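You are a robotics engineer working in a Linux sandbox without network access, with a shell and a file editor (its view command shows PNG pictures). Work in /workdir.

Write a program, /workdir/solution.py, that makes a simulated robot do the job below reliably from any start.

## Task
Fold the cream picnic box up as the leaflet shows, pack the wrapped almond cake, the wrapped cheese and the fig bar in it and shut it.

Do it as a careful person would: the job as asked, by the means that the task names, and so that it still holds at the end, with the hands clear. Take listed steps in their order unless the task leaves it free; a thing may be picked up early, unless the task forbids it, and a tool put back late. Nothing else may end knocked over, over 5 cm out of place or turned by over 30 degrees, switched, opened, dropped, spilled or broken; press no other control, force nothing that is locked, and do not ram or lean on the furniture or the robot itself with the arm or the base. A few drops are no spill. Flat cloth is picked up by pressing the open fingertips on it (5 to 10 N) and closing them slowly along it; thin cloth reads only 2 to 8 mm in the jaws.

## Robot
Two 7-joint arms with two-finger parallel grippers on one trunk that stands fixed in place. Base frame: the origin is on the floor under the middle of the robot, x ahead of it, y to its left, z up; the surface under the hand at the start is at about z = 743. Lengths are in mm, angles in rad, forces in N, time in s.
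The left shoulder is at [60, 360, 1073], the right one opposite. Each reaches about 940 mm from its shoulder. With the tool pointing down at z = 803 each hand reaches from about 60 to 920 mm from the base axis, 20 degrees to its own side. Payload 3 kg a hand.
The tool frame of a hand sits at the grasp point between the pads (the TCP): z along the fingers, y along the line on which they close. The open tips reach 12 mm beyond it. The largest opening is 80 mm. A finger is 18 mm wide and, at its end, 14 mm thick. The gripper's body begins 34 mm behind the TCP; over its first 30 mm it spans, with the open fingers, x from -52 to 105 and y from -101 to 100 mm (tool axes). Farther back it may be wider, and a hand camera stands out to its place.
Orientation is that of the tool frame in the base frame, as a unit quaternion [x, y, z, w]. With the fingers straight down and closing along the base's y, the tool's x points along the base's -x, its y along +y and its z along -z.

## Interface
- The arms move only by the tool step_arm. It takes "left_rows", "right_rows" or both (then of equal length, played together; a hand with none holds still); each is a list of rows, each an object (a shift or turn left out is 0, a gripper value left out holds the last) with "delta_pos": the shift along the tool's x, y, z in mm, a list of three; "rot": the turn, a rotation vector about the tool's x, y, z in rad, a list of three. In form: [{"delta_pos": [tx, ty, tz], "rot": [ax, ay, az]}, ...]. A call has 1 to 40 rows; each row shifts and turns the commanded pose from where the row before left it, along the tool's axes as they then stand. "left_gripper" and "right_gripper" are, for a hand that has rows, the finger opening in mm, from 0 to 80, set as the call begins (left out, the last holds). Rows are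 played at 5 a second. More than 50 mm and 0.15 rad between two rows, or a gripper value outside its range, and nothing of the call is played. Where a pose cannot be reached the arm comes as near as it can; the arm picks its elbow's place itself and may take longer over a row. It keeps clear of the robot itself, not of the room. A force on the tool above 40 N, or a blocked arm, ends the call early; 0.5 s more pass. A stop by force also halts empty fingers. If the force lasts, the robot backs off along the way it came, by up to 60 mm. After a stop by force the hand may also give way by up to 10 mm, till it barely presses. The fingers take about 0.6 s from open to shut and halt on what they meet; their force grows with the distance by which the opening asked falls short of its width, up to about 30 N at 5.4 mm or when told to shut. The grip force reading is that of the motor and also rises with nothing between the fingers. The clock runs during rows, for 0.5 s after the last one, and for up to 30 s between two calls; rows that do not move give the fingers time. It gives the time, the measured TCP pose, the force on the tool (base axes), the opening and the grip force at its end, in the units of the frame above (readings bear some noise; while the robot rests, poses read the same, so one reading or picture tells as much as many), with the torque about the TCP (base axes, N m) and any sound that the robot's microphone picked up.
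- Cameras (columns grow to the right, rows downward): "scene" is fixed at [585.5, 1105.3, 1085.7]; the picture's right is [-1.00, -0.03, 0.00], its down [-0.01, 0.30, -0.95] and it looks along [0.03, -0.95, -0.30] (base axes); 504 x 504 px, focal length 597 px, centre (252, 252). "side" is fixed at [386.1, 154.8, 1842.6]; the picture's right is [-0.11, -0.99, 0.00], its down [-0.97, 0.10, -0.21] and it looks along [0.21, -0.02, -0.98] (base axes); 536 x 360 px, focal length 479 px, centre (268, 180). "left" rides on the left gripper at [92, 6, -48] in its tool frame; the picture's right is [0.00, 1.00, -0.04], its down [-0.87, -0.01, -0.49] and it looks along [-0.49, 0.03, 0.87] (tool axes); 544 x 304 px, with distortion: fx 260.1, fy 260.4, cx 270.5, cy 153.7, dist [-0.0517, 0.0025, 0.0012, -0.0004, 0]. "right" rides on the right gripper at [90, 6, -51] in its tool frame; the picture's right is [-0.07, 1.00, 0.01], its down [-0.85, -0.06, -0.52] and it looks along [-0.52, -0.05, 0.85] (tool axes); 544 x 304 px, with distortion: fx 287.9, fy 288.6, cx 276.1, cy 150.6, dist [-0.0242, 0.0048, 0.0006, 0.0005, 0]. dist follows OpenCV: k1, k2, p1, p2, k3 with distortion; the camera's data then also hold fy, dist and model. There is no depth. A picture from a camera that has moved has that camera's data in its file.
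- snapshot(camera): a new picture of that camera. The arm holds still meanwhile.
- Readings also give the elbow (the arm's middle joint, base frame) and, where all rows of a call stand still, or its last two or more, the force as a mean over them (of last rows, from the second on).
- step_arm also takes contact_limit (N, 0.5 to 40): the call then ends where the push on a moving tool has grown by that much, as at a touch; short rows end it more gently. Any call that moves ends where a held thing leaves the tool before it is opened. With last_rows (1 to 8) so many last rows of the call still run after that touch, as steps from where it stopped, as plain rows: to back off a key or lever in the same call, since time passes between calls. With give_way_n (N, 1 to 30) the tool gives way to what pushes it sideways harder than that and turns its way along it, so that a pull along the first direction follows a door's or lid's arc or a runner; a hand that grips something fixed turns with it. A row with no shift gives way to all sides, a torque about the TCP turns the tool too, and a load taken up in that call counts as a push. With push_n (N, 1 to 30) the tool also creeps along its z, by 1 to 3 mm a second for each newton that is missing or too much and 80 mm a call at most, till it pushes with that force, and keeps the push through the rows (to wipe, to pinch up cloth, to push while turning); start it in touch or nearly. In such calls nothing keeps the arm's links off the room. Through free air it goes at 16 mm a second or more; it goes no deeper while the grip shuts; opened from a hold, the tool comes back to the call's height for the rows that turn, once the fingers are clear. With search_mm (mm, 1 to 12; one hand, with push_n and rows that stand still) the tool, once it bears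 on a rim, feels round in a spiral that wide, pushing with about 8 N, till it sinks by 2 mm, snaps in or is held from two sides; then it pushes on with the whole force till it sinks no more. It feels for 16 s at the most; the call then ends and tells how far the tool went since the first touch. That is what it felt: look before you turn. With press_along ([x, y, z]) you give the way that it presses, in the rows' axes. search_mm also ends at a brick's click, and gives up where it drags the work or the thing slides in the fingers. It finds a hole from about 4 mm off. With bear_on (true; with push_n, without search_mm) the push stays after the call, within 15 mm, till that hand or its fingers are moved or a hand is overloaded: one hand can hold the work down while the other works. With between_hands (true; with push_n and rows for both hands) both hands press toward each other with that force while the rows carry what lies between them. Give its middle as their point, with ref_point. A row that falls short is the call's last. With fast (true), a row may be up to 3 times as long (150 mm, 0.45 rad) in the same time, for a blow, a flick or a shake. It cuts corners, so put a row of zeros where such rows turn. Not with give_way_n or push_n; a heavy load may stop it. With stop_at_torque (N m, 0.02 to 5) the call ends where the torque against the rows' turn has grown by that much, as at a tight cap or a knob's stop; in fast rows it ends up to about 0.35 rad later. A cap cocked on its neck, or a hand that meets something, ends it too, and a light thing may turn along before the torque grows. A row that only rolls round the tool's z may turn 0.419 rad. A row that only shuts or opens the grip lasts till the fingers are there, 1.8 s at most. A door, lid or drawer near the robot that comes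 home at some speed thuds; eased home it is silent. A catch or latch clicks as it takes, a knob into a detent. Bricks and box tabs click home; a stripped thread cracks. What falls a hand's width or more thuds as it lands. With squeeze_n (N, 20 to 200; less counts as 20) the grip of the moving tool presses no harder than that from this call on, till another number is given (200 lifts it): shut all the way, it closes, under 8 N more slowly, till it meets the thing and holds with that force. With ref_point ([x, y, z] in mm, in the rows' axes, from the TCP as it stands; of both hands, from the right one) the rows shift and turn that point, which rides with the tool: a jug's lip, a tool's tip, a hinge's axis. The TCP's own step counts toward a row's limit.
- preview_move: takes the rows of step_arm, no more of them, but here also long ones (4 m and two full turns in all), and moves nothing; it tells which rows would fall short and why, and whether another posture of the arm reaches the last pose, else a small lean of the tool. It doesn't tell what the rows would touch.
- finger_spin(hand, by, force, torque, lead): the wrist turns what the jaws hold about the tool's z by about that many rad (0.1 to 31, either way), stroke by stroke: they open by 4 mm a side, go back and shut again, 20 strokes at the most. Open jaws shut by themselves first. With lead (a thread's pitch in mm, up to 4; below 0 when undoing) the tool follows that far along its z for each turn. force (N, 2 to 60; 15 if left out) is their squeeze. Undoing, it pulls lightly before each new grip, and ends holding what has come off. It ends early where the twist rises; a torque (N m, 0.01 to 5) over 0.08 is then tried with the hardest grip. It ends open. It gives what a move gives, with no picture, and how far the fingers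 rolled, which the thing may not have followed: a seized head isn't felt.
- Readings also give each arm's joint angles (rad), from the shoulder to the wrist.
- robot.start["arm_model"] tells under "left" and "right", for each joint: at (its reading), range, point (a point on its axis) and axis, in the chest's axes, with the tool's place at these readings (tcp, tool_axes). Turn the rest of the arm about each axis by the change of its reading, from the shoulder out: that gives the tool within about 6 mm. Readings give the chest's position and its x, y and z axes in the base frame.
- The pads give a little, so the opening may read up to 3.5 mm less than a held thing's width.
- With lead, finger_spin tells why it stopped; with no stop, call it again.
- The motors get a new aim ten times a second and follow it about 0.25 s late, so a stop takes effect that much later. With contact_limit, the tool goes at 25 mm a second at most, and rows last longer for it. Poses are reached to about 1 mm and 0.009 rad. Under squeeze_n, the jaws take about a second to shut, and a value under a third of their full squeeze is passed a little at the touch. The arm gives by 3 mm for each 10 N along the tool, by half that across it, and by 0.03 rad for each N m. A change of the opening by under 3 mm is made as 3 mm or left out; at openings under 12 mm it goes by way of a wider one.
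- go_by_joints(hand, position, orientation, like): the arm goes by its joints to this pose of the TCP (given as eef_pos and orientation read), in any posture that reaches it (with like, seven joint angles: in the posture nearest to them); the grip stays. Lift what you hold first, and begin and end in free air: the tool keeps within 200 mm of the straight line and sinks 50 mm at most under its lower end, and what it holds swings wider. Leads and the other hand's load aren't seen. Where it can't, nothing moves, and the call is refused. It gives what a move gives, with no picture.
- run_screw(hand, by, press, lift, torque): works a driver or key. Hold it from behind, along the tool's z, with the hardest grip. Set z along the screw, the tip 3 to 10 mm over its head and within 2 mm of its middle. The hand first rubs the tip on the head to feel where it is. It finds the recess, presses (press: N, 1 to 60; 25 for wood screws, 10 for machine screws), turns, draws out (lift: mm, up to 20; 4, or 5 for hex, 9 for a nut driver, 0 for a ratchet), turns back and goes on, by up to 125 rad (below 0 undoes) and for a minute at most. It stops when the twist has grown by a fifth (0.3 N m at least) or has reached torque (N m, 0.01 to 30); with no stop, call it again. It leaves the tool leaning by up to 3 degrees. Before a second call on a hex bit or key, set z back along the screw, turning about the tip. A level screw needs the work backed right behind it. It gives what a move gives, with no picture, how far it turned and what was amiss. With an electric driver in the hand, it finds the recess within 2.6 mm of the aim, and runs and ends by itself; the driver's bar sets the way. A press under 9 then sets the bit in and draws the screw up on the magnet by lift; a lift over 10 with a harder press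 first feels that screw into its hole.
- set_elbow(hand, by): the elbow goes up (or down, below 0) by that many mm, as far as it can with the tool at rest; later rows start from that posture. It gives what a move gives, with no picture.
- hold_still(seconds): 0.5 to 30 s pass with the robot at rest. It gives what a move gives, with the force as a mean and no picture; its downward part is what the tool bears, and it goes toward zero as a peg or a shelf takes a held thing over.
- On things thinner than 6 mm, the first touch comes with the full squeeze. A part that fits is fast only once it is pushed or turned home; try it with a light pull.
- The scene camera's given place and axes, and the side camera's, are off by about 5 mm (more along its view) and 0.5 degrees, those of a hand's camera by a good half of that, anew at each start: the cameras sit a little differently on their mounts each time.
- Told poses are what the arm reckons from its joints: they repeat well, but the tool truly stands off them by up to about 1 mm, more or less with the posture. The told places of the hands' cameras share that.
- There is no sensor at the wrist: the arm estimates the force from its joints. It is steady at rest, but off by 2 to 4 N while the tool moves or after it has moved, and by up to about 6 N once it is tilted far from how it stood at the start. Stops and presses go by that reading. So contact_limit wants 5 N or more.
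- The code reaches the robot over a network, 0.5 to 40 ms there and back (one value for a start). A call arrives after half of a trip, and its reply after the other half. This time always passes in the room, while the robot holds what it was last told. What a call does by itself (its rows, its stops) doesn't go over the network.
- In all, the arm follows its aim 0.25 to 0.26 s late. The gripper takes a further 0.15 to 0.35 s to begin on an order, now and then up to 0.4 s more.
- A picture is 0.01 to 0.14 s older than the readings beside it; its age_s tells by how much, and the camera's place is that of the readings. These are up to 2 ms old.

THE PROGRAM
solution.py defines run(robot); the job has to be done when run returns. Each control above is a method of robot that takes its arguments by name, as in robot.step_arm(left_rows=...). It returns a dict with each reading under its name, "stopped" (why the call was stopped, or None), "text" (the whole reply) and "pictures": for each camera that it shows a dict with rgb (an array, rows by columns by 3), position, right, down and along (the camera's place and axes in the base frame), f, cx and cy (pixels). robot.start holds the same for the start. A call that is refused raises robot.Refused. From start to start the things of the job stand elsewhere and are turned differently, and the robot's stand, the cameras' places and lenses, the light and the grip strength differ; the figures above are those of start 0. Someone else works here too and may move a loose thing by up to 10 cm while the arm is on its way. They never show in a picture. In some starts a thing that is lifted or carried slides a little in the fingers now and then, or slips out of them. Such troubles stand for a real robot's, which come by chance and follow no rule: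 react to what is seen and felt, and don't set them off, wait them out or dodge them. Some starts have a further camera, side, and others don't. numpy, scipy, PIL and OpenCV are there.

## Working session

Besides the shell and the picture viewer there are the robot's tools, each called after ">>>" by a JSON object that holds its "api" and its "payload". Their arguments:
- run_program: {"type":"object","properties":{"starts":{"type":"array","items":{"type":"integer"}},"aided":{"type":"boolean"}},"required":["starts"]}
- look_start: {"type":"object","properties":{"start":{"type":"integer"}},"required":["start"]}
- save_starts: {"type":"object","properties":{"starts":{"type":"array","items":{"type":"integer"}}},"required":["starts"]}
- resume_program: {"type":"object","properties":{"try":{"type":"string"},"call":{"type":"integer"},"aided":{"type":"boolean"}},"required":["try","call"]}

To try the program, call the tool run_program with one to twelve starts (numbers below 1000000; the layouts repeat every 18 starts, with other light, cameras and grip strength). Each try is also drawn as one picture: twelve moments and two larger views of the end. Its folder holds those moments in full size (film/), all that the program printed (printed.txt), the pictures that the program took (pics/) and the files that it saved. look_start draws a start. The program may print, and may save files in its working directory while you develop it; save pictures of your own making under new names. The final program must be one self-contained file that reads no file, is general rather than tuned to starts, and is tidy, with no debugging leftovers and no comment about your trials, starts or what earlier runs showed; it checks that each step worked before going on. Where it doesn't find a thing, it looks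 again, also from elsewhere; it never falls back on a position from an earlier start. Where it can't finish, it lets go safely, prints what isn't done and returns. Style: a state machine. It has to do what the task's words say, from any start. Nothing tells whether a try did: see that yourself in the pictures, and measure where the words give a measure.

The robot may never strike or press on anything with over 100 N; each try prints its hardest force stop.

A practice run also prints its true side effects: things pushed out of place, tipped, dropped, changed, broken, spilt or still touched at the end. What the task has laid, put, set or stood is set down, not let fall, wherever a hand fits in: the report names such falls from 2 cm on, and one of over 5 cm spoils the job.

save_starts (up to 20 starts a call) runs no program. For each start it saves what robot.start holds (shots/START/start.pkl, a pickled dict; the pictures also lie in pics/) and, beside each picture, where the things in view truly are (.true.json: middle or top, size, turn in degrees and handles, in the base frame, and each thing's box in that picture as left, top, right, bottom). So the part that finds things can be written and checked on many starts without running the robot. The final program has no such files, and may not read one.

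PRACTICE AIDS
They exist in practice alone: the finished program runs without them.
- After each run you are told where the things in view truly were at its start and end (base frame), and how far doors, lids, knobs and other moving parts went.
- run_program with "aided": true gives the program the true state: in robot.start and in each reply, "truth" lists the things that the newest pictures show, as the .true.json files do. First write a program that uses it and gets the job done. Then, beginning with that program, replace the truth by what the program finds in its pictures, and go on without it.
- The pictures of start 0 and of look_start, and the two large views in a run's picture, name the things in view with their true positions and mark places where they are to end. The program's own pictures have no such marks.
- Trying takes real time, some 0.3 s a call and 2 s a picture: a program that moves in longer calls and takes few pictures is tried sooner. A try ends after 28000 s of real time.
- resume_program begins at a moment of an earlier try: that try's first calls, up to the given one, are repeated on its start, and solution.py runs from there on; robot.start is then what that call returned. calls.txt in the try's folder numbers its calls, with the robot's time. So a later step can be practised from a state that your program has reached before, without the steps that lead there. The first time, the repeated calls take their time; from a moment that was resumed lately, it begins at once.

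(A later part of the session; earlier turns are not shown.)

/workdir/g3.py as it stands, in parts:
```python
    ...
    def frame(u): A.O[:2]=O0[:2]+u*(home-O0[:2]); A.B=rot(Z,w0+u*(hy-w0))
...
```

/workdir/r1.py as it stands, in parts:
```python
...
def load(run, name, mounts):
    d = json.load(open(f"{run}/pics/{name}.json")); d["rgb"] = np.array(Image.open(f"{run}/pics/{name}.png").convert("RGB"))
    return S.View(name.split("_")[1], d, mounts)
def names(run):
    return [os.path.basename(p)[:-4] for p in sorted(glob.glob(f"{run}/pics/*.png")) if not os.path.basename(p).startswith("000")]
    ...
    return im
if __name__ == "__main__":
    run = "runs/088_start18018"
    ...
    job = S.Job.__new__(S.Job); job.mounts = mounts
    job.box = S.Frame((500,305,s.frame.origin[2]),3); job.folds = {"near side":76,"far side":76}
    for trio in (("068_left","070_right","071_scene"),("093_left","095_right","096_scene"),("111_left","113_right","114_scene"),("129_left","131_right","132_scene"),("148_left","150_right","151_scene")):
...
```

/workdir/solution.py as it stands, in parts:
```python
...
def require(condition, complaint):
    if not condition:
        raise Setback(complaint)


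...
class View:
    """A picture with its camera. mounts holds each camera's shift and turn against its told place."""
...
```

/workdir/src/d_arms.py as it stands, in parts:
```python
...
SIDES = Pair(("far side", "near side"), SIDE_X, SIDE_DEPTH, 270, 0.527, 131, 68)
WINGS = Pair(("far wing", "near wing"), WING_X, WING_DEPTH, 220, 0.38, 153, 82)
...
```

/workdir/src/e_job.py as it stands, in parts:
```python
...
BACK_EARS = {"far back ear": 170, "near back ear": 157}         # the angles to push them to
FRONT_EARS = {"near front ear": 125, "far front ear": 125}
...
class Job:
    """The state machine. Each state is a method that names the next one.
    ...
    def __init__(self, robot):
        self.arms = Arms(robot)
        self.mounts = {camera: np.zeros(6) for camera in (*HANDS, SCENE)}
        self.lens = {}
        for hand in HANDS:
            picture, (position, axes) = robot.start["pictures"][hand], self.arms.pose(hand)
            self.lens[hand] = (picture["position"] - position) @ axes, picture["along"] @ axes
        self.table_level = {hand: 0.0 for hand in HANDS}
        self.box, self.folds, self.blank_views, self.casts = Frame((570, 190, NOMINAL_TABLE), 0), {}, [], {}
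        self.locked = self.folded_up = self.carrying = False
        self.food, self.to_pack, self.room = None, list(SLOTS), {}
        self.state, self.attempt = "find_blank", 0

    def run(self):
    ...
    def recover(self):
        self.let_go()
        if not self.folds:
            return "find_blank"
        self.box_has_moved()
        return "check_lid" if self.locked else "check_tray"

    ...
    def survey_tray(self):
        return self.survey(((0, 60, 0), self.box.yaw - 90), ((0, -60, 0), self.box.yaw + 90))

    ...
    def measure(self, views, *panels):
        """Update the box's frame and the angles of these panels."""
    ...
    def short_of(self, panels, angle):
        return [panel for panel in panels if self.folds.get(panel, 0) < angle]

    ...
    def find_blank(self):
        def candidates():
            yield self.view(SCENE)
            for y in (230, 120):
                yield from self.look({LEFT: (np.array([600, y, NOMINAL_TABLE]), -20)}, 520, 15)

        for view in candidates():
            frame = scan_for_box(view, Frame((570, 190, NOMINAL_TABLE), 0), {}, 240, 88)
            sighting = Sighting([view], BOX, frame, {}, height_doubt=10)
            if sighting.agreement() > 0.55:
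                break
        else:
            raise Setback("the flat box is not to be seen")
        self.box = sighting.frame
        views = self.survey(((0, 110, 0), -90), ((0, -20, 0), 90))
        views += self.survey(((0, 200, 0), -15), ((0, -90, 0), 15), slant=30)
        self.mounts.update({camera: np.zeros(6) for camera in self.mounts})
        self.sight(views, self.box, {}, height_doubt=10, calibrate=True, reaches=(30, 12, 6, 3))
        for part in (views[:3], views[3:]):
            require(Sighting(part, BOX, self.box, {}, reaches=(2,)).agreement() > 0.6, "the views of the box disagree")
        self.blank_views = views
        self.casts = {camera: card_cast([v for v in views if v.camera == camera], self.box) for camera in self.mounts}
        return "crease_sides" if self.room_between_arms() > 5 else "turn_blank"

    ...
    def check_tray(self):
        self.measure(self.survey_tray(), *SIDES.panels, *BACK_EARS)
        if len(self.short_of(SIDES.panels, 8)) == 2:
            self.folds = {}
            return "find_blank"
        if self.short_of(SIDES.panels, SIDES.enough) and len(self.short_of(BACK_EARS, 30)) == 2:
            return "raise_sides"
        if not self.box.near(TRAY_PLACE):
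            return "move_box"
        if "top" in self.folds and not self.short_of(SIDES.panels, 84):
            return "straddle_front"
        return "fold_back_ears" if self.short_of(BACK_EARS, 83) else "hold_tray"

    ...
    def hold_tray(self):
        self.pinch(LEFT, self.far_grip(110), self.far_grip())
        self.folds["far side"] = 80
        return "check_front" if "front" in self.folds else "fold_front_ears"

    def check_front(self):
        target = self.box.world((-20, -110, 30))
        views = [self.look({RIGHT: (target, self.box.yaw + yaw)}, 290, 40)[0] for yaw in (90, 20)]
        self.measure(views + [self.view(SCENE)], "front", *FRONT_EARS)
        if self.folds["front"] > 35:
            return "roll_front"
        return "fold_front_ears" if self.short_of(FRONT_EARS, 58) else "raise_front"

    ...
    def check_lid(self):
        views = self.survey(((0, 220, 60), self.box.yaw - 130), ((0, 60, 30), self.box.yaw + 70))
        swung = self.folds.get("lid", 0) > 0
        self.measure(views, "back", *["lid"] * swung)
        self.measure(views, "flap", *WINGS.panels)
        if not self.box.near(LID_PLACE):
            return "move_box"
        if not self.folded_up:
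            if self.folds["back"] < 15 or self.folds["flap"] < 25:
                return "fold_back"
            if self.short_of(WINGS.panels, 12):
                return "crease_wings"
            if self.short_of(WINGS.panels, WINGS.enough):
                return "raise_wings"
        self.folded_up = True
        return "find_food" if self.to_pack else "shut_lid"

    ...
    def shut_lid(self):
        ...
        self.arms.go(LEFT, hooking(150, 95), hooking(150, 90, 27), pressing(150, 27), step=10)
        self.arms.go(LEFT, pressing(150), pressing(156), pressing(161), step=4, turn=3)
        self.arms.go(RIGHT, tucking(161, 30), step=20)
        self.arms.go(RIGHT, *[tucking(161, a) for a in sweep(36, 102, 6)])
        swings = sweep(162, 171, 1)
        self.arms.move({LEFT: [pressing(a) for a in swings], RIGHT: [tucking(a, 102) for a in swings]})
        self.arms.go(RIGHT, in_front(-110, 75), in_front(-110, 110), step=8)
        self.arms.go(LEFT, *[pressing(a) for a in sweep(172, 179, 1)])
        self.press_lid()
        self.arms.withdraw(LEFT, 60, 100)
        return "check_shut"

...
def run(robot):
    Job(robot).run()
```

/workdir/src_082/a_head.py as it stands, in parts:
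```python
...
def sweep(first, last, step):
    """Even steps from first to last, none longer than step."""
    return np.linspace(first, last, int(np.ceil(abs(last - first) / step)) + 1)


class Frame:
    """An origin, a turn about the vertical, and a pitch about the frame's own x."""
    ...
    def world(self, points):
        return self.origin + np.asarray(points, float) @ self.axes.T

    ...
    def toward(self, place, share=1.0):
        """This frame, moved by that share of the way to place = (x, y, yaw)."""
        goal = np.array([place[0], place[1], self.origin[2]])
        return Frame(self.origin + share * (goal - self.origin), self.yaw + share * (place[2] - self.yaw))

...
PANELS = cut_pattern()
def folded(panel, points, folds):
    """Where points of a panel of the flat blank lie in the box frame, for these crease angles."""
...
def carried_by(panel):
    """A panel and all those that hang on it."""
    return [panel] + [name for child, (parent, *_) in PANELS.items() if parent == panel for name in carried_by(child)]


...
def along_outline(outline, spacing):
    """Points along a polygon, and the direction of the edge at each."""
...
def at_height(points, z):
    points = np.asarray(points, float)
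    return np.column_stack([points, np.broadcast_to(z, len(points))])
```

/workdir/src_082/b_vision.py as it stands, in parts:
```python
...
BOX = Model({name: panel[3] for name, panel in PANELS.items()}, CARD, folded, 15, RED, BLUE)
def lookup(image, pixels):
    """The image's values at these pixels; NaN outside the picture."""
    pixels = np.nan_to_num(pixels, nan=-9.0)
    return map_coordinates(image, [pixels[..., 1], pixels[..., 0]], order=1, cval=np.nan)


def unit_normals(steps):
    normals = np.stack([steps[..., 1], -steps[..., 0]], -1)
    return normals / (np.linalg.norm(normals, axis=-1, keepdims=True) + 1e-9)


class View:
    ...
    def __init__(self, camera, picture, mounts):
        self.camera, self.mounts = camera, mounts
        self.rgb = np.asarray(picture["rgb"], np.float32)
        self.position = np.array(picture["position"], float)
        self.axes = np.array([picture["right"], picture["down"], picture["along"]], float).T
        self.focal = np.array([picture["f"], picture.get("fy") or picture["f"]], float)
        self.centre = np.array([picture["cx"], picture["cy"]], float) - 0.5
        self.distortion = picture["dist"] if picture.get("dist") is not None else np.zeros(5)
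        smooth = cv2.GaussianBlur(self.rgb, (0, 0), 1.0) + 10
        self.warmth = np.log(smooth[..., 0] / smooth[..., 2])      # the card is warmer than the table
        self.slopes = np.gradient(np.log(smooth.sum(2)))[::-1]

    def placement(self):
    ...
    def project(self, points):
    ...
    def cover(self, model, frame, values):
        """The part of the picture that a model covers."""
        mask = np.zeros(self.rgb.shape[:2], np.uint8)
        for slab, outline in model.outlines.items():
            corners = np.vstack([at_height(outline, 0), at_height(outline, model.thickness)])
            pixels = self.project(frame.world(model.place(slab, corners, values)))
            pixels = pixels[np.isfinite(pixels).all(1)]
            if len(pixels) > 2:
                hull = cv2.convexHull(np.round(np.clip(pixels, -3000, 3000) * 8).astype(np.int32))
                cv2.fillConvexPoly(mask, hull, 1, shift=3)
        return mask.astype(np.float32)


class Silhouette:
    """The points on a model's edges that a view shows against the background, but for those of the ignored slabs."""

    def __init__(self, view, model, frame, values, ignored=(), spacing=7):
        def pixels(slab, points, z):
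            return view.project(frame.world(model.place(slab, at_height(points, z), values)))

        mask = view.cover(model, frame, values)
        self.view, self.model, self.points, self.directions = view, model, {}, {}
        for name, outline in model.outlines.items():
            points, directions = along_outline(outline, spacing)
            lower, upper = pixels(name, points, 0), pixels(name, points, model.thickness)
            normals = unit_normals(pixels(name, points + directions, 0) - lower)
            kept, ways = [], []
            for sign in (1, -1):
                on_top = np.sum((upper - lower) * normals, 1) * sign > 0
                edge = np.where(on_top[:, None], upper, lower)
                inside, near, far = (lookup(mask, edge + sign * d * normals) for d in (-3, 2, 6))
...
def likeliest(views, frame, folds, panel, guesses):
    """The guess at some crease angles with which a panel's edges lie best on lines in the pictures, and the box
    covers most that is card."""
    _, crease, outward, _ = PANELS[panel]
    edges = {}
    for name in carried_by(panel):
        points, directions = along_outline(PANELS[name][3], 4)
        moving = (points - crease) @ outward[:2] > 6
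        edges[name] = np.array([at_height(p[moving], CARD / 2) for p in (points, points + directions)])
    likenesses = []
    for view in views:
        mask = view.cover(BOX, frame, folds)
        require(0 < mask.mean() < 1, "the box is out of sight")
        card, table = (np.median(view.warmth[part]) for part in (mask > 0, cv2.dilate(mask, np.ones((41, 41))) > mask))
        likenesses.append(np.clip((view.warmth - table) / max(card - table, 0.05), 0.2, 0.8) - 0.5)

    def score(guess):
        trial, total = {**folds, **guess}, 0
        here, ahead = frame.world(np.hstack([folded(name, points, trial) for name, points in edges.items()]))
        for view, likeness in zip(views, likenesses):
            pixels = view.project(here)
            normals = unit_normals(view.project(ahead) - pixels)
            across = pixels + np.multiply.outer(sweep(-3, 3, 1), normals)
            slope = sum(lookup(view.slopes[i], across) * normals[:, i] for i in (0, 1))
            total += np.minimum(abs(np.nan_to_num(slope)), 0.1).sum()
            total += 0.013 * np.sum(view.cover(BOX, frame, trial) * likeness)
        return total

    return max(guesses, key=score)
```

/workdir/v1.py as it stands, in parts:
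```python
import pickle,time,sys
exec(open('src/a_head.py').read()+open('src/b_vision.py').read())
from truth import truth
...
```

```bash
cd /workdir && cat lk.py | head -70; cat > r2.py <<'EOF'
"""Replay saved pictures through the state machine with stub arms; collect the inputs of likeliest."""
import pickle, sys
from unittest.mock import MagicMock
from r1 import *
def collect(run):
    n = names(run); cases = []
    job = S.Job.__new__(S.Job)
    job.mounts = {c: np.zeros(6) for c in ("left","right","scene")}
    job.box, job.folds = S.Frame((570,190,743),0), {}
    job.locked = job.folded_up = job.carrying = False; job.to_pack = [1]
    def view(cam):
        k = n.pop(0); assert k.endswith(cam), (k, cam, state)
        v = load(run, k, job.mounts); v.name = k; return v
    job.view = view
    job.look = lambda targets, *a: [view(h) for h in targets]
    orig = S.likeliest
    def spy(views, frame, folds, panel, guesses):
        r = orig(views, frame, folds, panel, guesses)
        cases.append(dict(run=run, views=[v.name for v in views], frame=(frame.origin, frame.yaw), folds=dict(folds), panel=panel, guesses=guesses, old=r, mounts=dict(job.mounts), state=state))
        return r
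    S.likeliest = spy
    def goto(place): job.box = job.box.toward(place)
    def skip_scenes():
        while n[0].endswith("scene"): n.pop(0)
    state = "find_blank"
    try:
        while n and state != "done":
            f = job.folds
            if state in ("find_blank","check_tray","check_front","check_lid","check_shut"): state = getattr(job, state)()
            elif state == "turn_blank": n.pop(0); state = "find_blank"
            elif state == "crease_sides":
                n.pop(0)
                if n[0].endswith("scene"): state = "find_blank"; continue
                goto(S.TRAY_PLACE); job.folds = dict.fromkeys(S.SIDES.panels, 36); state = "check_tray"
            elif state == "raise_sides": skip_scenes(); goto(S.TRAY_PLACE); f.update(dict.fromkeys(S.SIDES.panels, 76)); state = "check_tray"
            elif state == "fold_back_ears":
                skip_scenes()
                for e in job.short_of(S.BACK_EARS, 83): f[e] = .575*S.BACK_EARS[e]
                state = "check_tray"
            elif state == "move_box": skip_scenes(); goto(S.LID_PLACE if job.locked else S.TRAY_PLACE); state = "check_lid" if job.locked else "check_tray"
            elif state == "hold_tray": skip_scenes(); f["far side"] = 80; state = "check_front" if "front" in f else "fold_front_ears"
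            elif state == "fold_front_ears":
                for e in job.short_of(S.FRONT_EARS, 58): f[e] = .575*S.FRONT_EARS[e]
                state = "check_front"
            elif state == "raise_front": f["front"] = 48; state = "check_front"
            elif state == "roll_front":
                job.locked = True; f.update(dict.fromkeys((*S.SIDES.panels, *S.FRONT_EARS), 89), **S.LOCKED); job.measure(job.survey_tray()); state = "move_box"
            elif state == "fold_back": skip_scenes(); f.update(back=26, lid=-2, flap=54); state = "check_lid"
            elif state == "crease_wings": skip_scenes(); f.update(dict.fromkeys(S.WINGS.panels, 36)); state = "check_lid"
            elif state == "raise_wings": skip_scenes(); f.update(dict.fromkeys(S.WINGS.panels, 88)); state = "check_lid"
            elif state == "find_food":
                while not n[0].endswith("left"): n.pop(0)
                job.to_pack = []; state = "check_lid"
            elif state in ("shut_lid","press_lid"): skip_scenes(); f.update(back=52, lid=45); state = "check_shut"
            else: raise RuntimeError(state)
    except Exception as e:
        print(run, "stopped at", state, repr(e)[:80])
    S.likeliest = orig
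    return cases
if __name__ == "__main__":
    from multiprocessing import Pool
    runs = sorted(sum((glob.glob(f"runs/{k}_*") for k in sys.argv[1:]), []))
    with Pool(2) as p: cases = sum(p.map(collect, runs, 1), [])
    pickle.dump(cases, open("cases.pkl", "wb")); print(len(cases))
EOF
time OMP_NUM_THREADS=1 python3 r2.py 082 087 088
```

```text
"""lk.py tries... : the calls round the start of lock_front"""
import sys,glob,pickle,numpy as np
from scipy.spatial.transform import Rotation as R
for t in sys.argv[1:]:
  for d in sorted(glob.glob(f'runs/{int(t):03d}_start*')):
    try: tr=pickle.load(open(d+'/trace.pkl','rb'))
    except: continue
    st=[e['n'] for e in tr if e['kind']=='state' and e['state']=='lock_front']
    if not st: continue
    n=st[0]; s=d[5:].replace('start','')
    for e in tr:
        if e['kind']=='call' and e['n']-n in (-9,-2,-1,0,1,2,3) and e['name']=='step_arm':
            o,yaw=e['box']; A=R.from_euler('z',yaw,degrees=True).as_matrix(); l=e['last']
            p=(np.array(l['right_eef_pos'])+R.from_quat(l['right_orientation']).apply([0,0,12])-o)@A; f=np.array(l['right_ft_force'])@A
            s+=f" |{p[1]:.0f},{p[2]:.0f} F{f[2]:.0f} g{l['right_finger_gap']:.0f}/{l['right_gripper_force']:.0f}"
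    print(s)
1414
real	4m51.916s
user	9m30.139s
sys	0m1.718s
```

```bash
cd /workdir && cat > r3.py <<'EOF'
import pickle
from r1 import *
from functools import lru_cache
cases = pickle.load(open("cases.pkl","rb"))
def parts(c):
    views = [load(c["run"], k, c["mounts"]) for k in c["views"]]
    frame, folds, panel = S.Frame(*c["frame"]), c["folds"], c["panel"]
    _, crease, outward, _ = S.PANELS[panel]
    edges = {}
    for name in S.carried_by(panel):
        points, directions = S.along_outline(S.PANELS[name][3], 4)
        moving = (points - crease) @ outward[:2] > 6
        edges[name] = np.array([S.at_height(p[moving], S.CARD / 2) for p in (points, points + directions)])
    L = []; SL = []
    for view in views:
        mask = view.cover(S.BOX, frame, folds)
        card, table = (np.median(view.warmth[part]) for part in (mask > 0, cv2.dilate(mask, np.ones((41, 41))) > mask))
        w = (view.warmth - table) / max(card - table, 0.05)
        smooth = cv2.GaussianBlur(view.rgb, (0, 0), 1.0) + 10
        b = smooth.sum(2); rel = b / np.median(b[mask > 0])
        l0 = np.clip(w, 0.2, 0.8) - 0.5
        l1 = np.interp(w, (0.2, 0.8, 1.4, 2.0), (-0.3, 0.3, 0.3, -0.3))
        l2 = np.minimum(l1, np.interp(rel, (0.3, 0.45), (-0.3, 0.3)))
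        L.append((l0, l1, l2))
    out = np.zeros((len(c["guesses"]), len(views), 7))
    for g, guess in enumerate(c["guesses"]):
        trial = {**folds, **guess}
        here, ahead = frame.world(np.hstack([S.folded(name, points, trial) for name, points in edges.items()]))
        for j, view in enumerate(views):
            pixels = view.project(here)
            normals = S.unit_normals(view.project(ahead) - pixels)
            across = pixels + np.multiply.outer(S.sweep(-3, 3, 1), normals)
            sl = [np.nan_to_num(S.lookup(view.slopes[i], across)) for i in (0, 1)]
            normals = np.nan_to_num(normals)
            slope = abs(sl[0]*normals[:,0] + sl[1]*normals[:,1]); along = abs(sl[0]*normals[:,1] - sl[1]*normals[:,0])
            out[g, j, 0] = np.minimum(slope, 0.1).sum()
            out[g, j, 1] = np.clip(slope - along, 0, 0.1).sum()
            out[g, j, 2] = np.clip(slope - 2*along, 0, 0.1).sum()
            out[g, j, 3] = np.clip(slope - 2*along, 0, 0.06).sum()
            m = view.cover(S.BOX, frame, trial)
            out[g, j, 4:] = [0.013*np.sum(m*l) for l in L[j]]
    return out
if __name__ == "__main__":
    from multiprocessing import Pool
    with Pool(2) as p: res = p.map(parts, cases, 20)
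    pickle.dump(res, open("parts.pkl","wb"))
EOF
time OMP_NUM_THREADS=1 python3 r3.py
cat > r4.py <<'EOF'
import pickle, numpy as np, collections
cases = pickle.load(open("cases.pkl","rb")); res = pickle.load(open("parts.pkl","rb"))
def truth(c):
    t = dict(c["old"])
    if "18018" in c["run"] and c["panel"]=="near back ear" and c["views"][0] >= "093": t = {"near back ear": 92.5}
    return t
def dist(a,b): return max(abs(a[k]-b[k]) for k in a)
for name, w in dict(old=(1,0,0,0,1,0,0), two=(1,0,0,0,0,1,0), dark=(1,0,0,0,0,0,1), al1=(0,1,0,0,1,0,0), al2=(0,0,1,0,1,0,0), al1two=(0,1,0,0,0,1,0), al2two=(0,0,1,0,0,1,0), al3two=(0,0,0,1.5,0,1,0), al2dark=(0,0,1,0,0,0,1)).items():
    M = collections.defaultdict(list); ch = []
    for c, r in zip(cases, res):
        s = r.sum(1) @ w; t = truth(c); d = np.array([dist(g,t) for g in c["guesses"]])
        if not (d>=15).any(): continue
        key = c["panel"] + ("+" if max(t.values())>20 else "0")
        M[key].append(s[d<=5].max() - s[d>=15].max())
        if d[s.argmax()] > 2.5: ch.append((c["run"][-10:], c["views"][0][:3], c["panel"], list(map(float,t.values())), list(map(float,c["guesses"][s.argmax()].values()))))
    print(name, " ".join(f"{''.join(x[0] for x in k[:-1].split()) if ' ' in k else k[:-1]}{k[-1]}:{min(v):.0f}/{np.median(v):.0f}" for k,v in sorted(M.items())), len(ch), ch[:4])
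EOF
python3 r4.py
```

```text
old back+:133/235 back0:108/182 fbe+:4/8 fbe0:9/18 ffe+:10/16 fs+:5/78 fw+:1/29 fw0:2/7 flap+:4/20 flap0:5/19 front+:13/76 front0:13/56 lid+:70/201 nbe+:-2/9 nbe0:10/19 nfe+:2/10 ns+:15/69 nw+:1/19 nw0:3/16 4 [('start18018', '093', 'near back ear', [92.5], [-7.5]), ('start18018', '111', 'near back ear', [92.5], [-7.5]), ('start18018', '129', 'near back ear', [92.5], [-7.5]), ('start18018', '148', 'near back ear', [92.5], [-7.5])]
two back+:133/235 back0:110/188 fbe+:4/8 fbe0:9/17 ffe+:10/16 fs+:5/77 fw+:1/29 fw0:2/7 flap+:3/20 flap0:5/19 front+:13/75 front0:13/53 lid+:70/202 nbe+:-0/9 nbe0:10/19 nfe+:2/10 ns+:15/70 nw+:-0/19 nw0:3/16 5 [('_start7211', '255', 'near wing', [75.0], [85.0]), ('_start7211', '549', 'near wing', [67.5], [85.0]), ('start18018', '111', 'near back ear', [92.5], [-7.5]), ('start18018', '129', 'near back ear', [92.5], [100.0])]
dark back+:138/241 back0:111/192 fbe+:4/8 fbe0:9/17 ffe+:10/16 fs+:5/77 fw+:1/29 fw0:2/7 flap+:4/21 flap0:5/20 front+:16/74 front0:13/53 lid+:70/202 nbe+:4/9 nbe0:10/19 nfe+:2/10 ns+:16/71 nw+:-0/20 nw0:4/17 5 [('_start7211', '255', 'near wing', [75.0], [85.0]), ('_start7211', '549', 'near wing', [67.5], [85.0]), ('start18018', '111', 'near back ear', [92.5], [97.5]), ('start18018', '129', 'near back ear', [92.5], [100.0])]
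al1 back+:144/245 back0:116/176 fbe+:3/7 fbe0:8/19 ffe+:11/17 fs+:6/76 fw+:-3/27 fw0:2/7 flap+:4/22 flap0:3/20 front+:15/91 front0:13/52 lid+:62/224 nbe+:3/9 nbe0:7/19 nfe+:4/9 ns+:25/72 nw+:-1/18 nw0:3/17 18 [('_start7209', '183', 'far wing', [-7.5], [-2.5]), ('_start7210', '112', 'front', [-5.0], [0.0]), ('_start7210', '230', 'near wing', [32.5], [37.5]), ('_start7211', '255', 'near wing', [75.0], [85.0])]
al2 back+:148/241 back0:103/164 fbe+:2/6 fbe0:7/18 ffe+:10/16 fs+:5/69 fw+:-5/24 fw0:1/7 flap+:5/21 flap0:2/20 front+:18/87 front0:14/46 lid+:56/235 nbe+:4/9 nbe0:5/18 nfe+:3/7 ns+:21/68 nw+:-2/17 nw0:3/14 36 [('_start7209', '183', 'far wing', [-7.5], [-2.5]), ('_start7210', '112', 'front', [-5.0], [0.0]), ('_start7210', '230', 'near wing', [32.5], [37.5]), ('_start7211', '187', 'far wing', [-7.5], [-2.5])]
al1two back+:144/244 back0:124/181 fbe+:3/7 fbe0:8/18 ffe+:11/17 fs+:6/74 fw+:-3/27 fw0:2/7 flap+:4/22 flap0:3/20 front+:15/91 front0:13/52 lid+:62/224 nbe+:5/9 nbe0:7/18 nfe+:4/9 ns+:25/72 nw+:-2/19 nw0:4/17 17 [('_start7209', '183', 'far wing', [-7.5], [-2.5]), ('_start7210', '112', 'front', [-5.0], [0.0]), ('_start7210', '230', 'near wing', [32.5], [37.5]), ('_start7211', '255', 'near wing', [75.0], [87.5])]
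al2two back+:148/239 back0:111/167 fbe+:2/6 fbe0:7/17 ffe+:10/16 fs+:5/68 fw+:-5/24 fw0:1/7 flap+:4/21 flap0:2/20 front+:18/87 front0:14/46 lid+:56/235 nbe+:6/9 nbe0:5/18 nfe+:3/7 ns+:21/69 nw+:-2/17 nw0:3/14 37 [('_start7209', '183', 'far wing', [-7.5], [-2.5]), ('_start7210', '112', 'front', [-5.0], [0.0]), ('_start7210', '230', 'near wing', [32.5], [37.5]), ('_start7211', '187', 'far wing', [-7.5], [-2.5])]
al3two back+:158/260 back0:143/202 fbe+:2/7 fbe0:8/19 ffe+:10/16 fs+:7/73 fw+:-6/26 fw0:1/8 flap+:5/22 flap0:3/20 front+:-2/93 front0:12/53 lid+:55/229 nbe+:6/10 nbe0:6/19 nfe+:5/9 ns+:21/71 nw+:-3/18 nw0:4/16 40 [('_start7206', '129', 'near front ear', [67.5], [72.5]), ('_start7209', '042', 'near back ear', [0.0], [-5.0]), ('_start7209', '183', 'far wing', [-7.5], [-2.5]), ('_start7210', '112', 'front', [-5.0], [0.0])]
al2dark back+:153/240 back0:112/171 fbe+:2/6 fbe0:7/17 ffe+:10/16 fs+:5/68 fw+:-5/24 fw0:1/7 flap+:5/22 flap0:2/20 front+:17/89 front0:14/46 lid+:56/235 nbe+:6/9 nbe0:5/18 nfe+:3/7 ns+:21/70 nw+:-2/17 nw0:3/15 42 [('_start7209', '183', 'far wing', [-7.5], [-2.5]), ('_start7210', '112', 'front', [-5.0], [0.0]), ('_start7210', '230', 'near wing', [32.5], [37.5]), ('_start7211', '187', 'far wing', [-7.5], [-2.5])]
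real	3m13.955s
user	6m20.519s
sys	0m3.361s
```

```bash
cd /workdir && cat > r5.py <<'EOF'
import pickle, numpy as np, collections
cases = pickle.load(open("cases.pkl","rb")); res = pickle.load(open("parts.pkl","rb"))
W = dict(old=(1,0,0,0,1,0,0), dark=(1,0,0,0,0,0,1), al=(.5,.5,0,0,0,0,1))
rows = collections.defaultdict(lambda: collections.defaultdict(list))
for c, r in zip(cases, res):
    if "wing" in c["panel"]:
        v = [c["guesses"][(r.sum(1) @ w).argmax()][c["panel"]] for w in W.values()]
        rows[c["run"][14:]][c["views"][0][:3]].append("/".join(f"{x:.0f}" for x in v) if np.ptp(v) > 2.6 else f"{v[0]:.0f}")
for k, d in rows.items(): print(k, " | ".join(" ".join(v) for v in d.values()))
EOF
python3 r5.py
```

```text
7206 -5 5 | -5 0 | 32 35 | 50 95 | 48 98 | 50 95 | 92 98 | 92 95
7207 -5 -2 | -5 -2 | 38 32 | 90 88 | 92 88
7208 -5 0 | 0 2 | 35 35 | 92 90 | 92 90
7209 -8/-8/-2 -2 | -5 0 | 35 35 | 92 88 | 92 88
7210 -5 0 | -5 -2 | 35 32 | 92 82 | 92 85
7211 -8 2 | -2 0 | 35 35 | 92 75/85/85 | 92 68/85/85
7212 -2 -2 | -2 0 | 35 32 | 92 90 | 92 88
7213 -2 2/2/-2 | -5 -2 | 32 30 | 92 90 | 92 90
7214 -2 0 | -8 -5 | 38 35 | 92 90 | 92 90
7215 -8 0 | -5 0 | 38 32 | 90 88 | 90 85
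7216 0 0 | -2 2 | 35 35 | 92 88 | 92 88
7217 -8 0 | -2 0 | 35 32 | 92 88 | 90 90
9000 -8 2 | -2 -2 | 35 30 | 92 90 | 90 92 | 80 62
9001 -5 -5 | 72/72/-5 -5 | 35 32 | 92 88 | 92 85
9002 -2 8 | -5 -2 | 35 35 | 92 88 | 92 85
9003 -5 0 | -5 -5 | 38 35 | 92 90 | 92 92
9004 -8 -2 | -2 -2 | 35 32 | 92 90 | 92 90
9005 -2 2 | -8 -5 | 35 38 | 90 88 | 90 88
9006 -2 5 | -2 -2 | 35 35 | 92 88 | 92 85
9008 -8 5 | -2 0 | 35 35 | 92 82 | 92 85
9010 -8 0 | -2 0 | 35 32 | 92 88 | 92 88
9013 -2 2 | -2 2 | 32 38 | 88 88 | 88 90
9016 -5 5 | -2 0 | 35 38 | 92 88 | -5 5 | -2 0 | 38 35 | 92 85 | 92 85
9017 -2 0 | -2 2 | 32 38 | 90 88 | 90 88
18007 -5 0 | -5 0 | 32 38 | 90 90 | 90 90
18009 -5 -2 | -5 -2 | 35 35 | 90 90 | 90 90
18011 -2 0 | -2 0 | 38 32 | 92 85 | 90 88
18012 -2 0 | -8 -2 | 35 32 | 90 90 | 92 90
18014 -8 -2 | -5 -2 | 35 35 | 92 88 | 92 88
18015 -8 -2 | -2 0 | 35 32 | 50 98 | 50 98 | 95 98 | 95 98
18016 -8 5 | -5 0 | 35 32 | 90 90 | 90 90
18021 -2 -2 | 0 0 | 35 38 | 92 88 | 92 85
18023 -8 5 | -2 0 | 35 35 | 92 90 | 92 88
18026 -8 2 | -5 0 | 32 32 | 92 85 | 92 82
```

```bash
cd /workdir && cat > r6.py <<'EOF'
import pickle, numpy as np, collections
cases = pickle.load(open("cases.pkl","rb")); res = pickle.load(open("parts.pkl","rb"))
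AL=(.5,.5,0,0,0,0,1)
def dist(a,b): return max(abs(a[k]-b[k]) for k in a)
for name, w in dict(old=(1,0,0,0,1,0,0), dark=(1,0,0,0,0,0,1), al=AL, al1=(0,1,0,0,0,0,1), alx=(.5,.5,0,0,0,0,1.5), al1x=(0,1,0,0,0,0,1.5),alxx=(.5,.5,0,0,0,0,2.2)).items():
    M = collections.defaultdict(list); low=[]
    for c, r in zip(cases, res):
        s = r.sum(1) @ w; t = c["guesses"][(r.sum(1)@AL).argmax()]; d = np.array([dist(g,t) for g in c["guesses"]])
        if not (d>=15).any(): continue
        key = c["panel"] + ("+" if max(t.values())>20 else "0")
        m = s[d<=5].max() - s[d>=15].max(); M[key].append(m)
        low.append((round(float(m),1), c["run"][14:], c["views"][0][:3], c["panel"], float(list(t.values())[0]), float(list(c["guesses"][np.where(d>=15,s,-1e9).argmax()].values())[0])))
    print(name, " ".join(f"{''.join(x[0] for x in k[:-1].split()) if ' ' in k else k[:-1]}{k[-1]}:{min(v):.0f}/{np.median(v):.0f}" for k,v in sorted(M.items())))
    print("   ", sorted(low)[:6])
EOF
python3 r6.py
```

```text
old back+:133/235 back0:108/182 fbe+:4/8 fbe0:9/18 ffe+:10/16 fs+:5/78 fw+:1/29 fw0:-1/7 flap+:4/20 flap0:6/20 front+:13/76 front0:13/58 lid+:90/201 nbe+:-2/9 nbe0:11/20 nfe+:2/10 ns+:14/69 nw+:-1/18 nw0:3/17
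    [(-2.4, '18018', '111', 'near back ear', 97.5, -7.5), (-2.0, '18018', '093', 'near back ear', 95.0, -7.5), (-1.3, '18018', '148', 'near back ear', 100.0, -7.5), (-1.2, '9001', '212', 'far wing', -5.0, 72.5), (-1.1, '7211', '549', 'near wing', 85.0, 67.5), (-0.0, '18018', '129', 'near back ear', 100.0, -7.5)]
dark back+:138/241 back0:111/192 fbe+:4/8 fbe0:9/18 ffe+:10/16 fs+:5/77 fw+:1/29 fw0:-1/7 flap+:4/21 flap0:6/21 front+:16/74 front0:13/58 lid+:91/202 nbe+:4/9 nbe0:11/19 nfe+:2/10 ns+:14/71 nw+:0/19 nw0:4/17
    [(-1.2, '9001', '212', 'far wing', -5.0, 72.5), (0.2, '7211', '549', 'near wing', 85.0, 70.0), (0.8, '9000', '646', 'far wing', 80.0, 50.0), (0.8, '9000', '646', 'near wing', 65.0, 82.5), (2.2, '7211', '255', 'near wing', 85.0, 70.0), (2.3, '7208', '133', 'near front ear', 67.5, 17.5)]
al back+:144/244 back0:119/192 fbe+:4/8 fbe0:8/18 ffe+:11/16 fs+:5/74 fw+:1/28 fw0:1/7 flap+:4/22 flap0:6/21 front+:15/84 front0:13/55 lid+:114/215 nbe+:6/9 nbe0:9/19 nfe+:4/10 ns+:19/71 nw+:0/19 nw0:4/17
    [(0.2, '9000', '646', 'near wing', 65.0, 85.0), (1.1, '9000', '646', 'far wing', 80.0, 50.0), (1.1, '9001', '212', 'far wing', -5.0, 72.5), (1.3, '7211', '549', 'near wing', 85.0, 70.0), (2.5, '18023', '184', 'far wing', -5.0, 10.0), (2.6, '7211', '255', 'near wing', 85.0, 70.0)]
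al1 back+:150/248 back0:125/190 fbe+:3/7 fbe0:8/18 ffe+:11/17 fs+:6/74 fw+:1/27 fw0:2/7 flap+:5/23 flap0:5/21 front+:14/91 front0:13/52 lid+:135/224 nbe+:6/9 nbe0:7/19 nfe+:4/9 ns+:24/73 nw+:-0/19 nw0:4/17
    [(-0.1, '9000', '646', 'near wing', 65.0, 85.0), (1.4, '9000', '646', 'far wing', 80.0, 50.0), (2.1, '18023', '184', 'far wing', -5.0, 10.0), (2.3, '7211', '549', 'near wing', 85.0, 70.0), (2.4, '7217', '182', 'far wing', -5.0, 10.0), (2.9, '18007', '183', 'far wing', -2.5, 12.5)]
alx back+:199/282 back0:160/220 fbe+:4/8 fbe0:9/19 ffe+:11/17 fs+:6/80 fw+:3/30 fw0:3/9 flap+:4/22 flap0:7/22 front+:-3/102 front0:18/65 lid+:120/224 nbe+:6/9 nbe0:9/20 nfe+:4/10 ns+:21/77 nw+:-2/20 nw0:4/19
    [(-2.7, '9003', '130', 'front', 27.5, 45.0), (-2.4, '7212', '131', 'front', 32.5, 47.5), (-1.8, '9000', '646', 'near wing', 65.0, 85.0), (2.0, '7211', '549', 'near wing', 85.0, 70.0), (3.1, '18023', '184', 'far wing', -5.0, 10.0), (3.3, '9000', '646', 'far wing', 80.0, 50.0)]
al1x back+:204/286 back0:157/223 fbe+:3/7 fbe0:9/19 ffe+:11/17 fs+:6/79 fw+:3/29 fw0:3/9 flap+:5/23 flap0:6/23 front+:-3/111 front0:18/61 lid+:145/236 nbe+:6/9 nbe0:7/20 nfe+:4/10 ns+:26/79 nw+:-2/20 nw0:4/19
    [(-3.4, '7212', '131', 'front', 32.5, 47.5), (-3.3, '9003', '130', 'front', 27.5, 45.0), (-2.1, '9000', '646', 'near wing', 65.0, 85.0), (2.5, '9000', '646', 'far wing', 80.0, 95.0), (2.7, '18023', '184', 'far wing', -5.0, 10.0), (2.9, '7217', '182', 'far wing', -5.0, 10.0)]
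alxx back+:247/334 back0:198/278 fbe+:4/8 fbe0:10/20 ffe+:11/17 fs+:7/88 fw+:4/32 fw0:4/11 flap+:-0/23 flap0:8/24 front+:-29/130 front0:25/76 lid+:128/236 nbe+:6/9 nbe0:10/21 nfe+:4/10 ns+:24/84 nw+:-5/22 nw0:4/21
    [(-29.0, '9003', '130', 'front', 27.5, 45.0), (-25.8, '7212', '131', 'front', 32.5, 47.5), (-4.5, '9000', '646', 'near wing', 65.0, 85.0), (-0.1, '9001', '212', 'flap', 42.5, 27.5), (2.9, '9000', '646', 'flap', 35.0, 97.5), (3.2, '7211', '549', 'near wing', 85.0, 70.0)]
```

```bash
cd /workdir && cp -r src src_088 && grep -n "slopes\|warmth" src/*.py | grep -v b_vision; python3 - <<'EOF'
p='src/b_vision.py'; s=open(p).read()
s=s.replace('''        self.slopes = np.gradient(np.log(smooth.sum(2)))[::-1]
''','''        self.brightness = smooth.sum(2)
        self.slopes = np.gradient(np.log(self.brightness))[::-1]
''')
s=s.replace('''        return mask.astype(np.float32)

''','''        return mask.astype(np.float32)

    def card_likeness(self, mask):
        """1 where the picture looks like the card under the mask; -1 where it is as cool as the table round that, or
        much warmer or darker, like the room beyond the table's edge."""
        require(0 < mask.mean() < 1, "the box is out of sight")
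        card, table = (np.median(self.warmth[part]) for part in (mask > 0, cv2.dilate(mask, np.ones((41, 41))) > mask))
        warmth = (self.warmth - table) / max(card - table, 0.05)
        light = self.brightness / np.median(self.brightness[mask > 0])
        return np.minimum(np.interp(warmth, (0.2, 0.8, 1.4, 2), (-1, 1, 1, -1)), np.interp(light, (0.3, 0.45), (-1, 1)))

    def line_strength(self, points, ahead):
        """How plainly the picture shows lines that run from these points toward those ahead."""
        pixels = self.project(points)
        normals = unit_normals(self.project(ahead) - pixels)
        du, dv = (lookup(slope, pixels + np.multiply.outer(sweep(-3, 3, 1), normals)) for slope in self.slopes)
        across, along = du * normals[:, 0] + dv * normals[:, 1], du * normals[:, 1] - dv * normals[:, 0]
        return np.nansum(np.clip(abs(across) - 0.7 * abs(along), 0, 0.1))

''')
a=s.index("    likenesses = []\n"); b=s.index("    return max(guesses, key=score)")
s=s[:a]+'''    likenesses = [view.card_likeness(view.cover(BOX, frame, folds)) for view in views]

    def score(guess):
        trial = {**folds, **guess}
        here, ahead = frame.world(np.hstack([folded(name, points, trial) for name, points in edges.items()]))
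        return sum(view.line_strength(here, ahead) + 0.004 * np.sum(view.cover(BOX, frame, trial) * likeness)
                   for view, likeness in zip(views, likenesses))

'''+s[b:]
open(p,'w').write(s)
EOF
python3 mk.py final; awk 'length>120' solution.py; diff final_088.py solution.py | wc -l; cp cases.pkl cases_old.pkl; time OMP_NUM_THREADS=1 python3 r2.py 082 087 088
python3 - <<'EOF'
import pickle
k=lambda c:(c['run'][5:],c['views'][0][:3],c['panel'])
a={k(c):c['old'] for c in pickle.load(open('/workdir/cases_old.pkl','rb'))}; b={k(c):c['old'] for c in pickle.load(open('/workdir/cases.pkl','rb'))}
for key in a:
    if key in b and max(abs(a[key][p]-b[key][p]) for p in a[key])>3: print(key,[float(x) for x in a[key].values()],[float(x) for x in b[key].values()])
EOF
```

```text
1497 lines
48
runs/088_start18018 stopped at check_front AssertionError(('111_left', 'right', 'check_front'))
runs/082_start7209 stopped at check_lid AssertionError(('565_scene', 'left', 'check_lid'))
runs/087_start9016 stopped at find_food IndexError('list index out of range')
1402
('082_start7209', '183', 'far wing') [-7.5] [-2.5]
('082_start7210', '112', 'front') [-5.0] [0.0]
('082_start7210', '230', 'near wing') [32.5] [37.5]
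('082_start7211', '255', 'near wing') [75.0] [87.5]
('082_start7211', '549', 'near wing') [67.5] [85.0]
('082_start7213', '219', 'near wing') [2.5] [-2.5]
('082_start7214', '534', 'near wing') [90.0] [85.0]
('087_start9001', '212', 'far wing') [72.5] [-5.0]
('087_start9002', '041', 'near back ear') [2.5] [-2.5]
('087_start9006', '184', 'near wing') [5.0] [0.0]
('087_start9013', '187', 'near wing') [2.5] [-2.5]
('087_start9013', '535', 'flap') [45.0] [55.0]
('088_start18012', '173', 'front') [35.0] [42.5]
('088_start18018', '093', 'near back ear') [-7.5] [95.0]
real	5m2.963s
user	9m54.291s
sys	0m1.687s
```

```bash
cd /workdir && cat > r7.py <<'EOF'
import r2, sys
from r1 import *
orig = S.Job.measure
def work(run):
    out = []
    def m(self, views, *panels):
        orig(self, views, *panels)
        if "near wing" in panels and self.folds["near wing"] > 50: out.append(f"{views[0].name[:3]}: {self.folds['far wing']:.0f} {self.folds['near wing']:.0f} B{self.folds['back']:.0f} Fl{self.folds['flap']:.0f}")
    S.Job.measure = m
    r2.collect(run); print(run[14:], " | ".join(out), flush=True)
if __name__ == "__main__":
    from multiprocessing import Pool
    runs = sorted(sum((glob.glob(f"runs/{k}*") for k in sys.argv[1:]), []))
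    with Pool(2) as p: p.map(work, runs, 1)
EOF
OMP_NUM_THREADS=1 python3 r7.py 082 087 088
```

```text
7207 252: 91 90 B25 Fl54 | 556: 90 90 B25 Fl54
7206 250: 49 96 B20 Fl55 | 264: 48 101 B20 Fl55 | 284: 48 99 B22 Fl54 | 304: 92 96 B18 Fl54 | 615: 92 96 B18 Fl54
7208 255: 94 90 B24 Fl55 | 611: 93 90 B24 Fl55
runs/082_start7209 stopped at check_lid AssertionError(('565_scene', 'left', 'check_lid'))
7209 251: 91 89 B24 Fl57 | 535: 91 89 B24 Fl57
7210 250: 90 90 B23 Fl54 | 668: 89 91 B23 Fl54
7211 255: 91 90 B25 Fl54 | 549: 92 97 B25 Fl49
7212 251: 91 90 B23 Fl58 | 540: 91 90 B23 Fl57
7213 287: 93 88 B25 Fl55 | 597: 93 89 B25 Fl55
7214 250: 89 88 B23 Fl55 | 534: 90 88 B23 Fl55
7215 251: 89 89 B25 Fl55 | 533: 89 89 B25 Fl55
7216 272: 91 88 B24 Fl55 | 606: 92 88 B24 Fl56
7217 250: 93 89 B25 Fl54 | 563: 93 89 B25 Fl55
9000 250: 91 91 B23 Fl55 | 554: 91 91 B22 Fl55 | 646: 82 69 B82 Fl29
9001 254: 92 89 B24 Fl56 | 548: 91 89 B24 Fl56
9002 249: 90 89 B25 Fl57 | 531: 89 90 B25 Fl57
9003 251: 90 91 B23 Fl56 | 538: 90 91 B23 Fl56
9004 247: 92 90 B24 Fl54 | 533: 92 90 B24 Fl54
9005 257: 89 89 B22 Fl52 | 568: 89 89 B23 Fl52
9006 252: 91 91 B25 Fl55 | 715: 91 91 B25 Fl55
9008 253: 93 85 B25 Fl53 | 603: 93 86 B25 Fl53
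9010 249: 90 94 B25 Fl55 | 548: 90 92 B25 Fl55
9013 255: 90 87 B23 Fl56 | 535: 90 87 B23 Fl56
runs/087_start9016 stopped at find_food IndexError('list index out of range')
9016 271: 91 88 B26 Fl56
9017 250: 91 87 B23 Fl55 | 561: 91 87 B23 Fl55
18007 251: 92 89 B22 Fl54 | 582: 92 89 B22 Fl52
18009 285: 92 89 B24 Fl54 | 563: 93 89 B24 Fl54
18011 251: 92 89 B25 Fl55 | 636: 91 89 B25 Fl54
18012 292: 89 90 B21 Fl55 | 567: 89 90 B21 Fl54
18014 250: 92 91 B24 Fl50 | 538: 92 92 B25 Fl50
18015 252: 49 101 B20 Fl54 | 266: 50 100 B21 Fl55 | 286: 93 100 B20 Fl55 | 568: 92 100 B19 Fl55
runs/088_start18018 stopped at check_front AssertionError(('111_left', 'right', 'check_front'))
18018 
18016 274: 90 89 B24 Fl54 | 587: 90 90 B25 Fl53
18021 252: 90 90 B25 Fl55 | 551: 89 90 B25 Fl55
18023 252: 92 91 B25 Fl55 | 570: 92 90 B25 Fl55
18026 257: 94 86 B25 Fl54 | 616: 94 86 B25 Fl55
9016 272: 90 86 B23 Fl55 | 599: 89 87 B23 Fl55
```

```bash
cd /workdir && cp solution.py final_089.py
```

```text
(no output)
```

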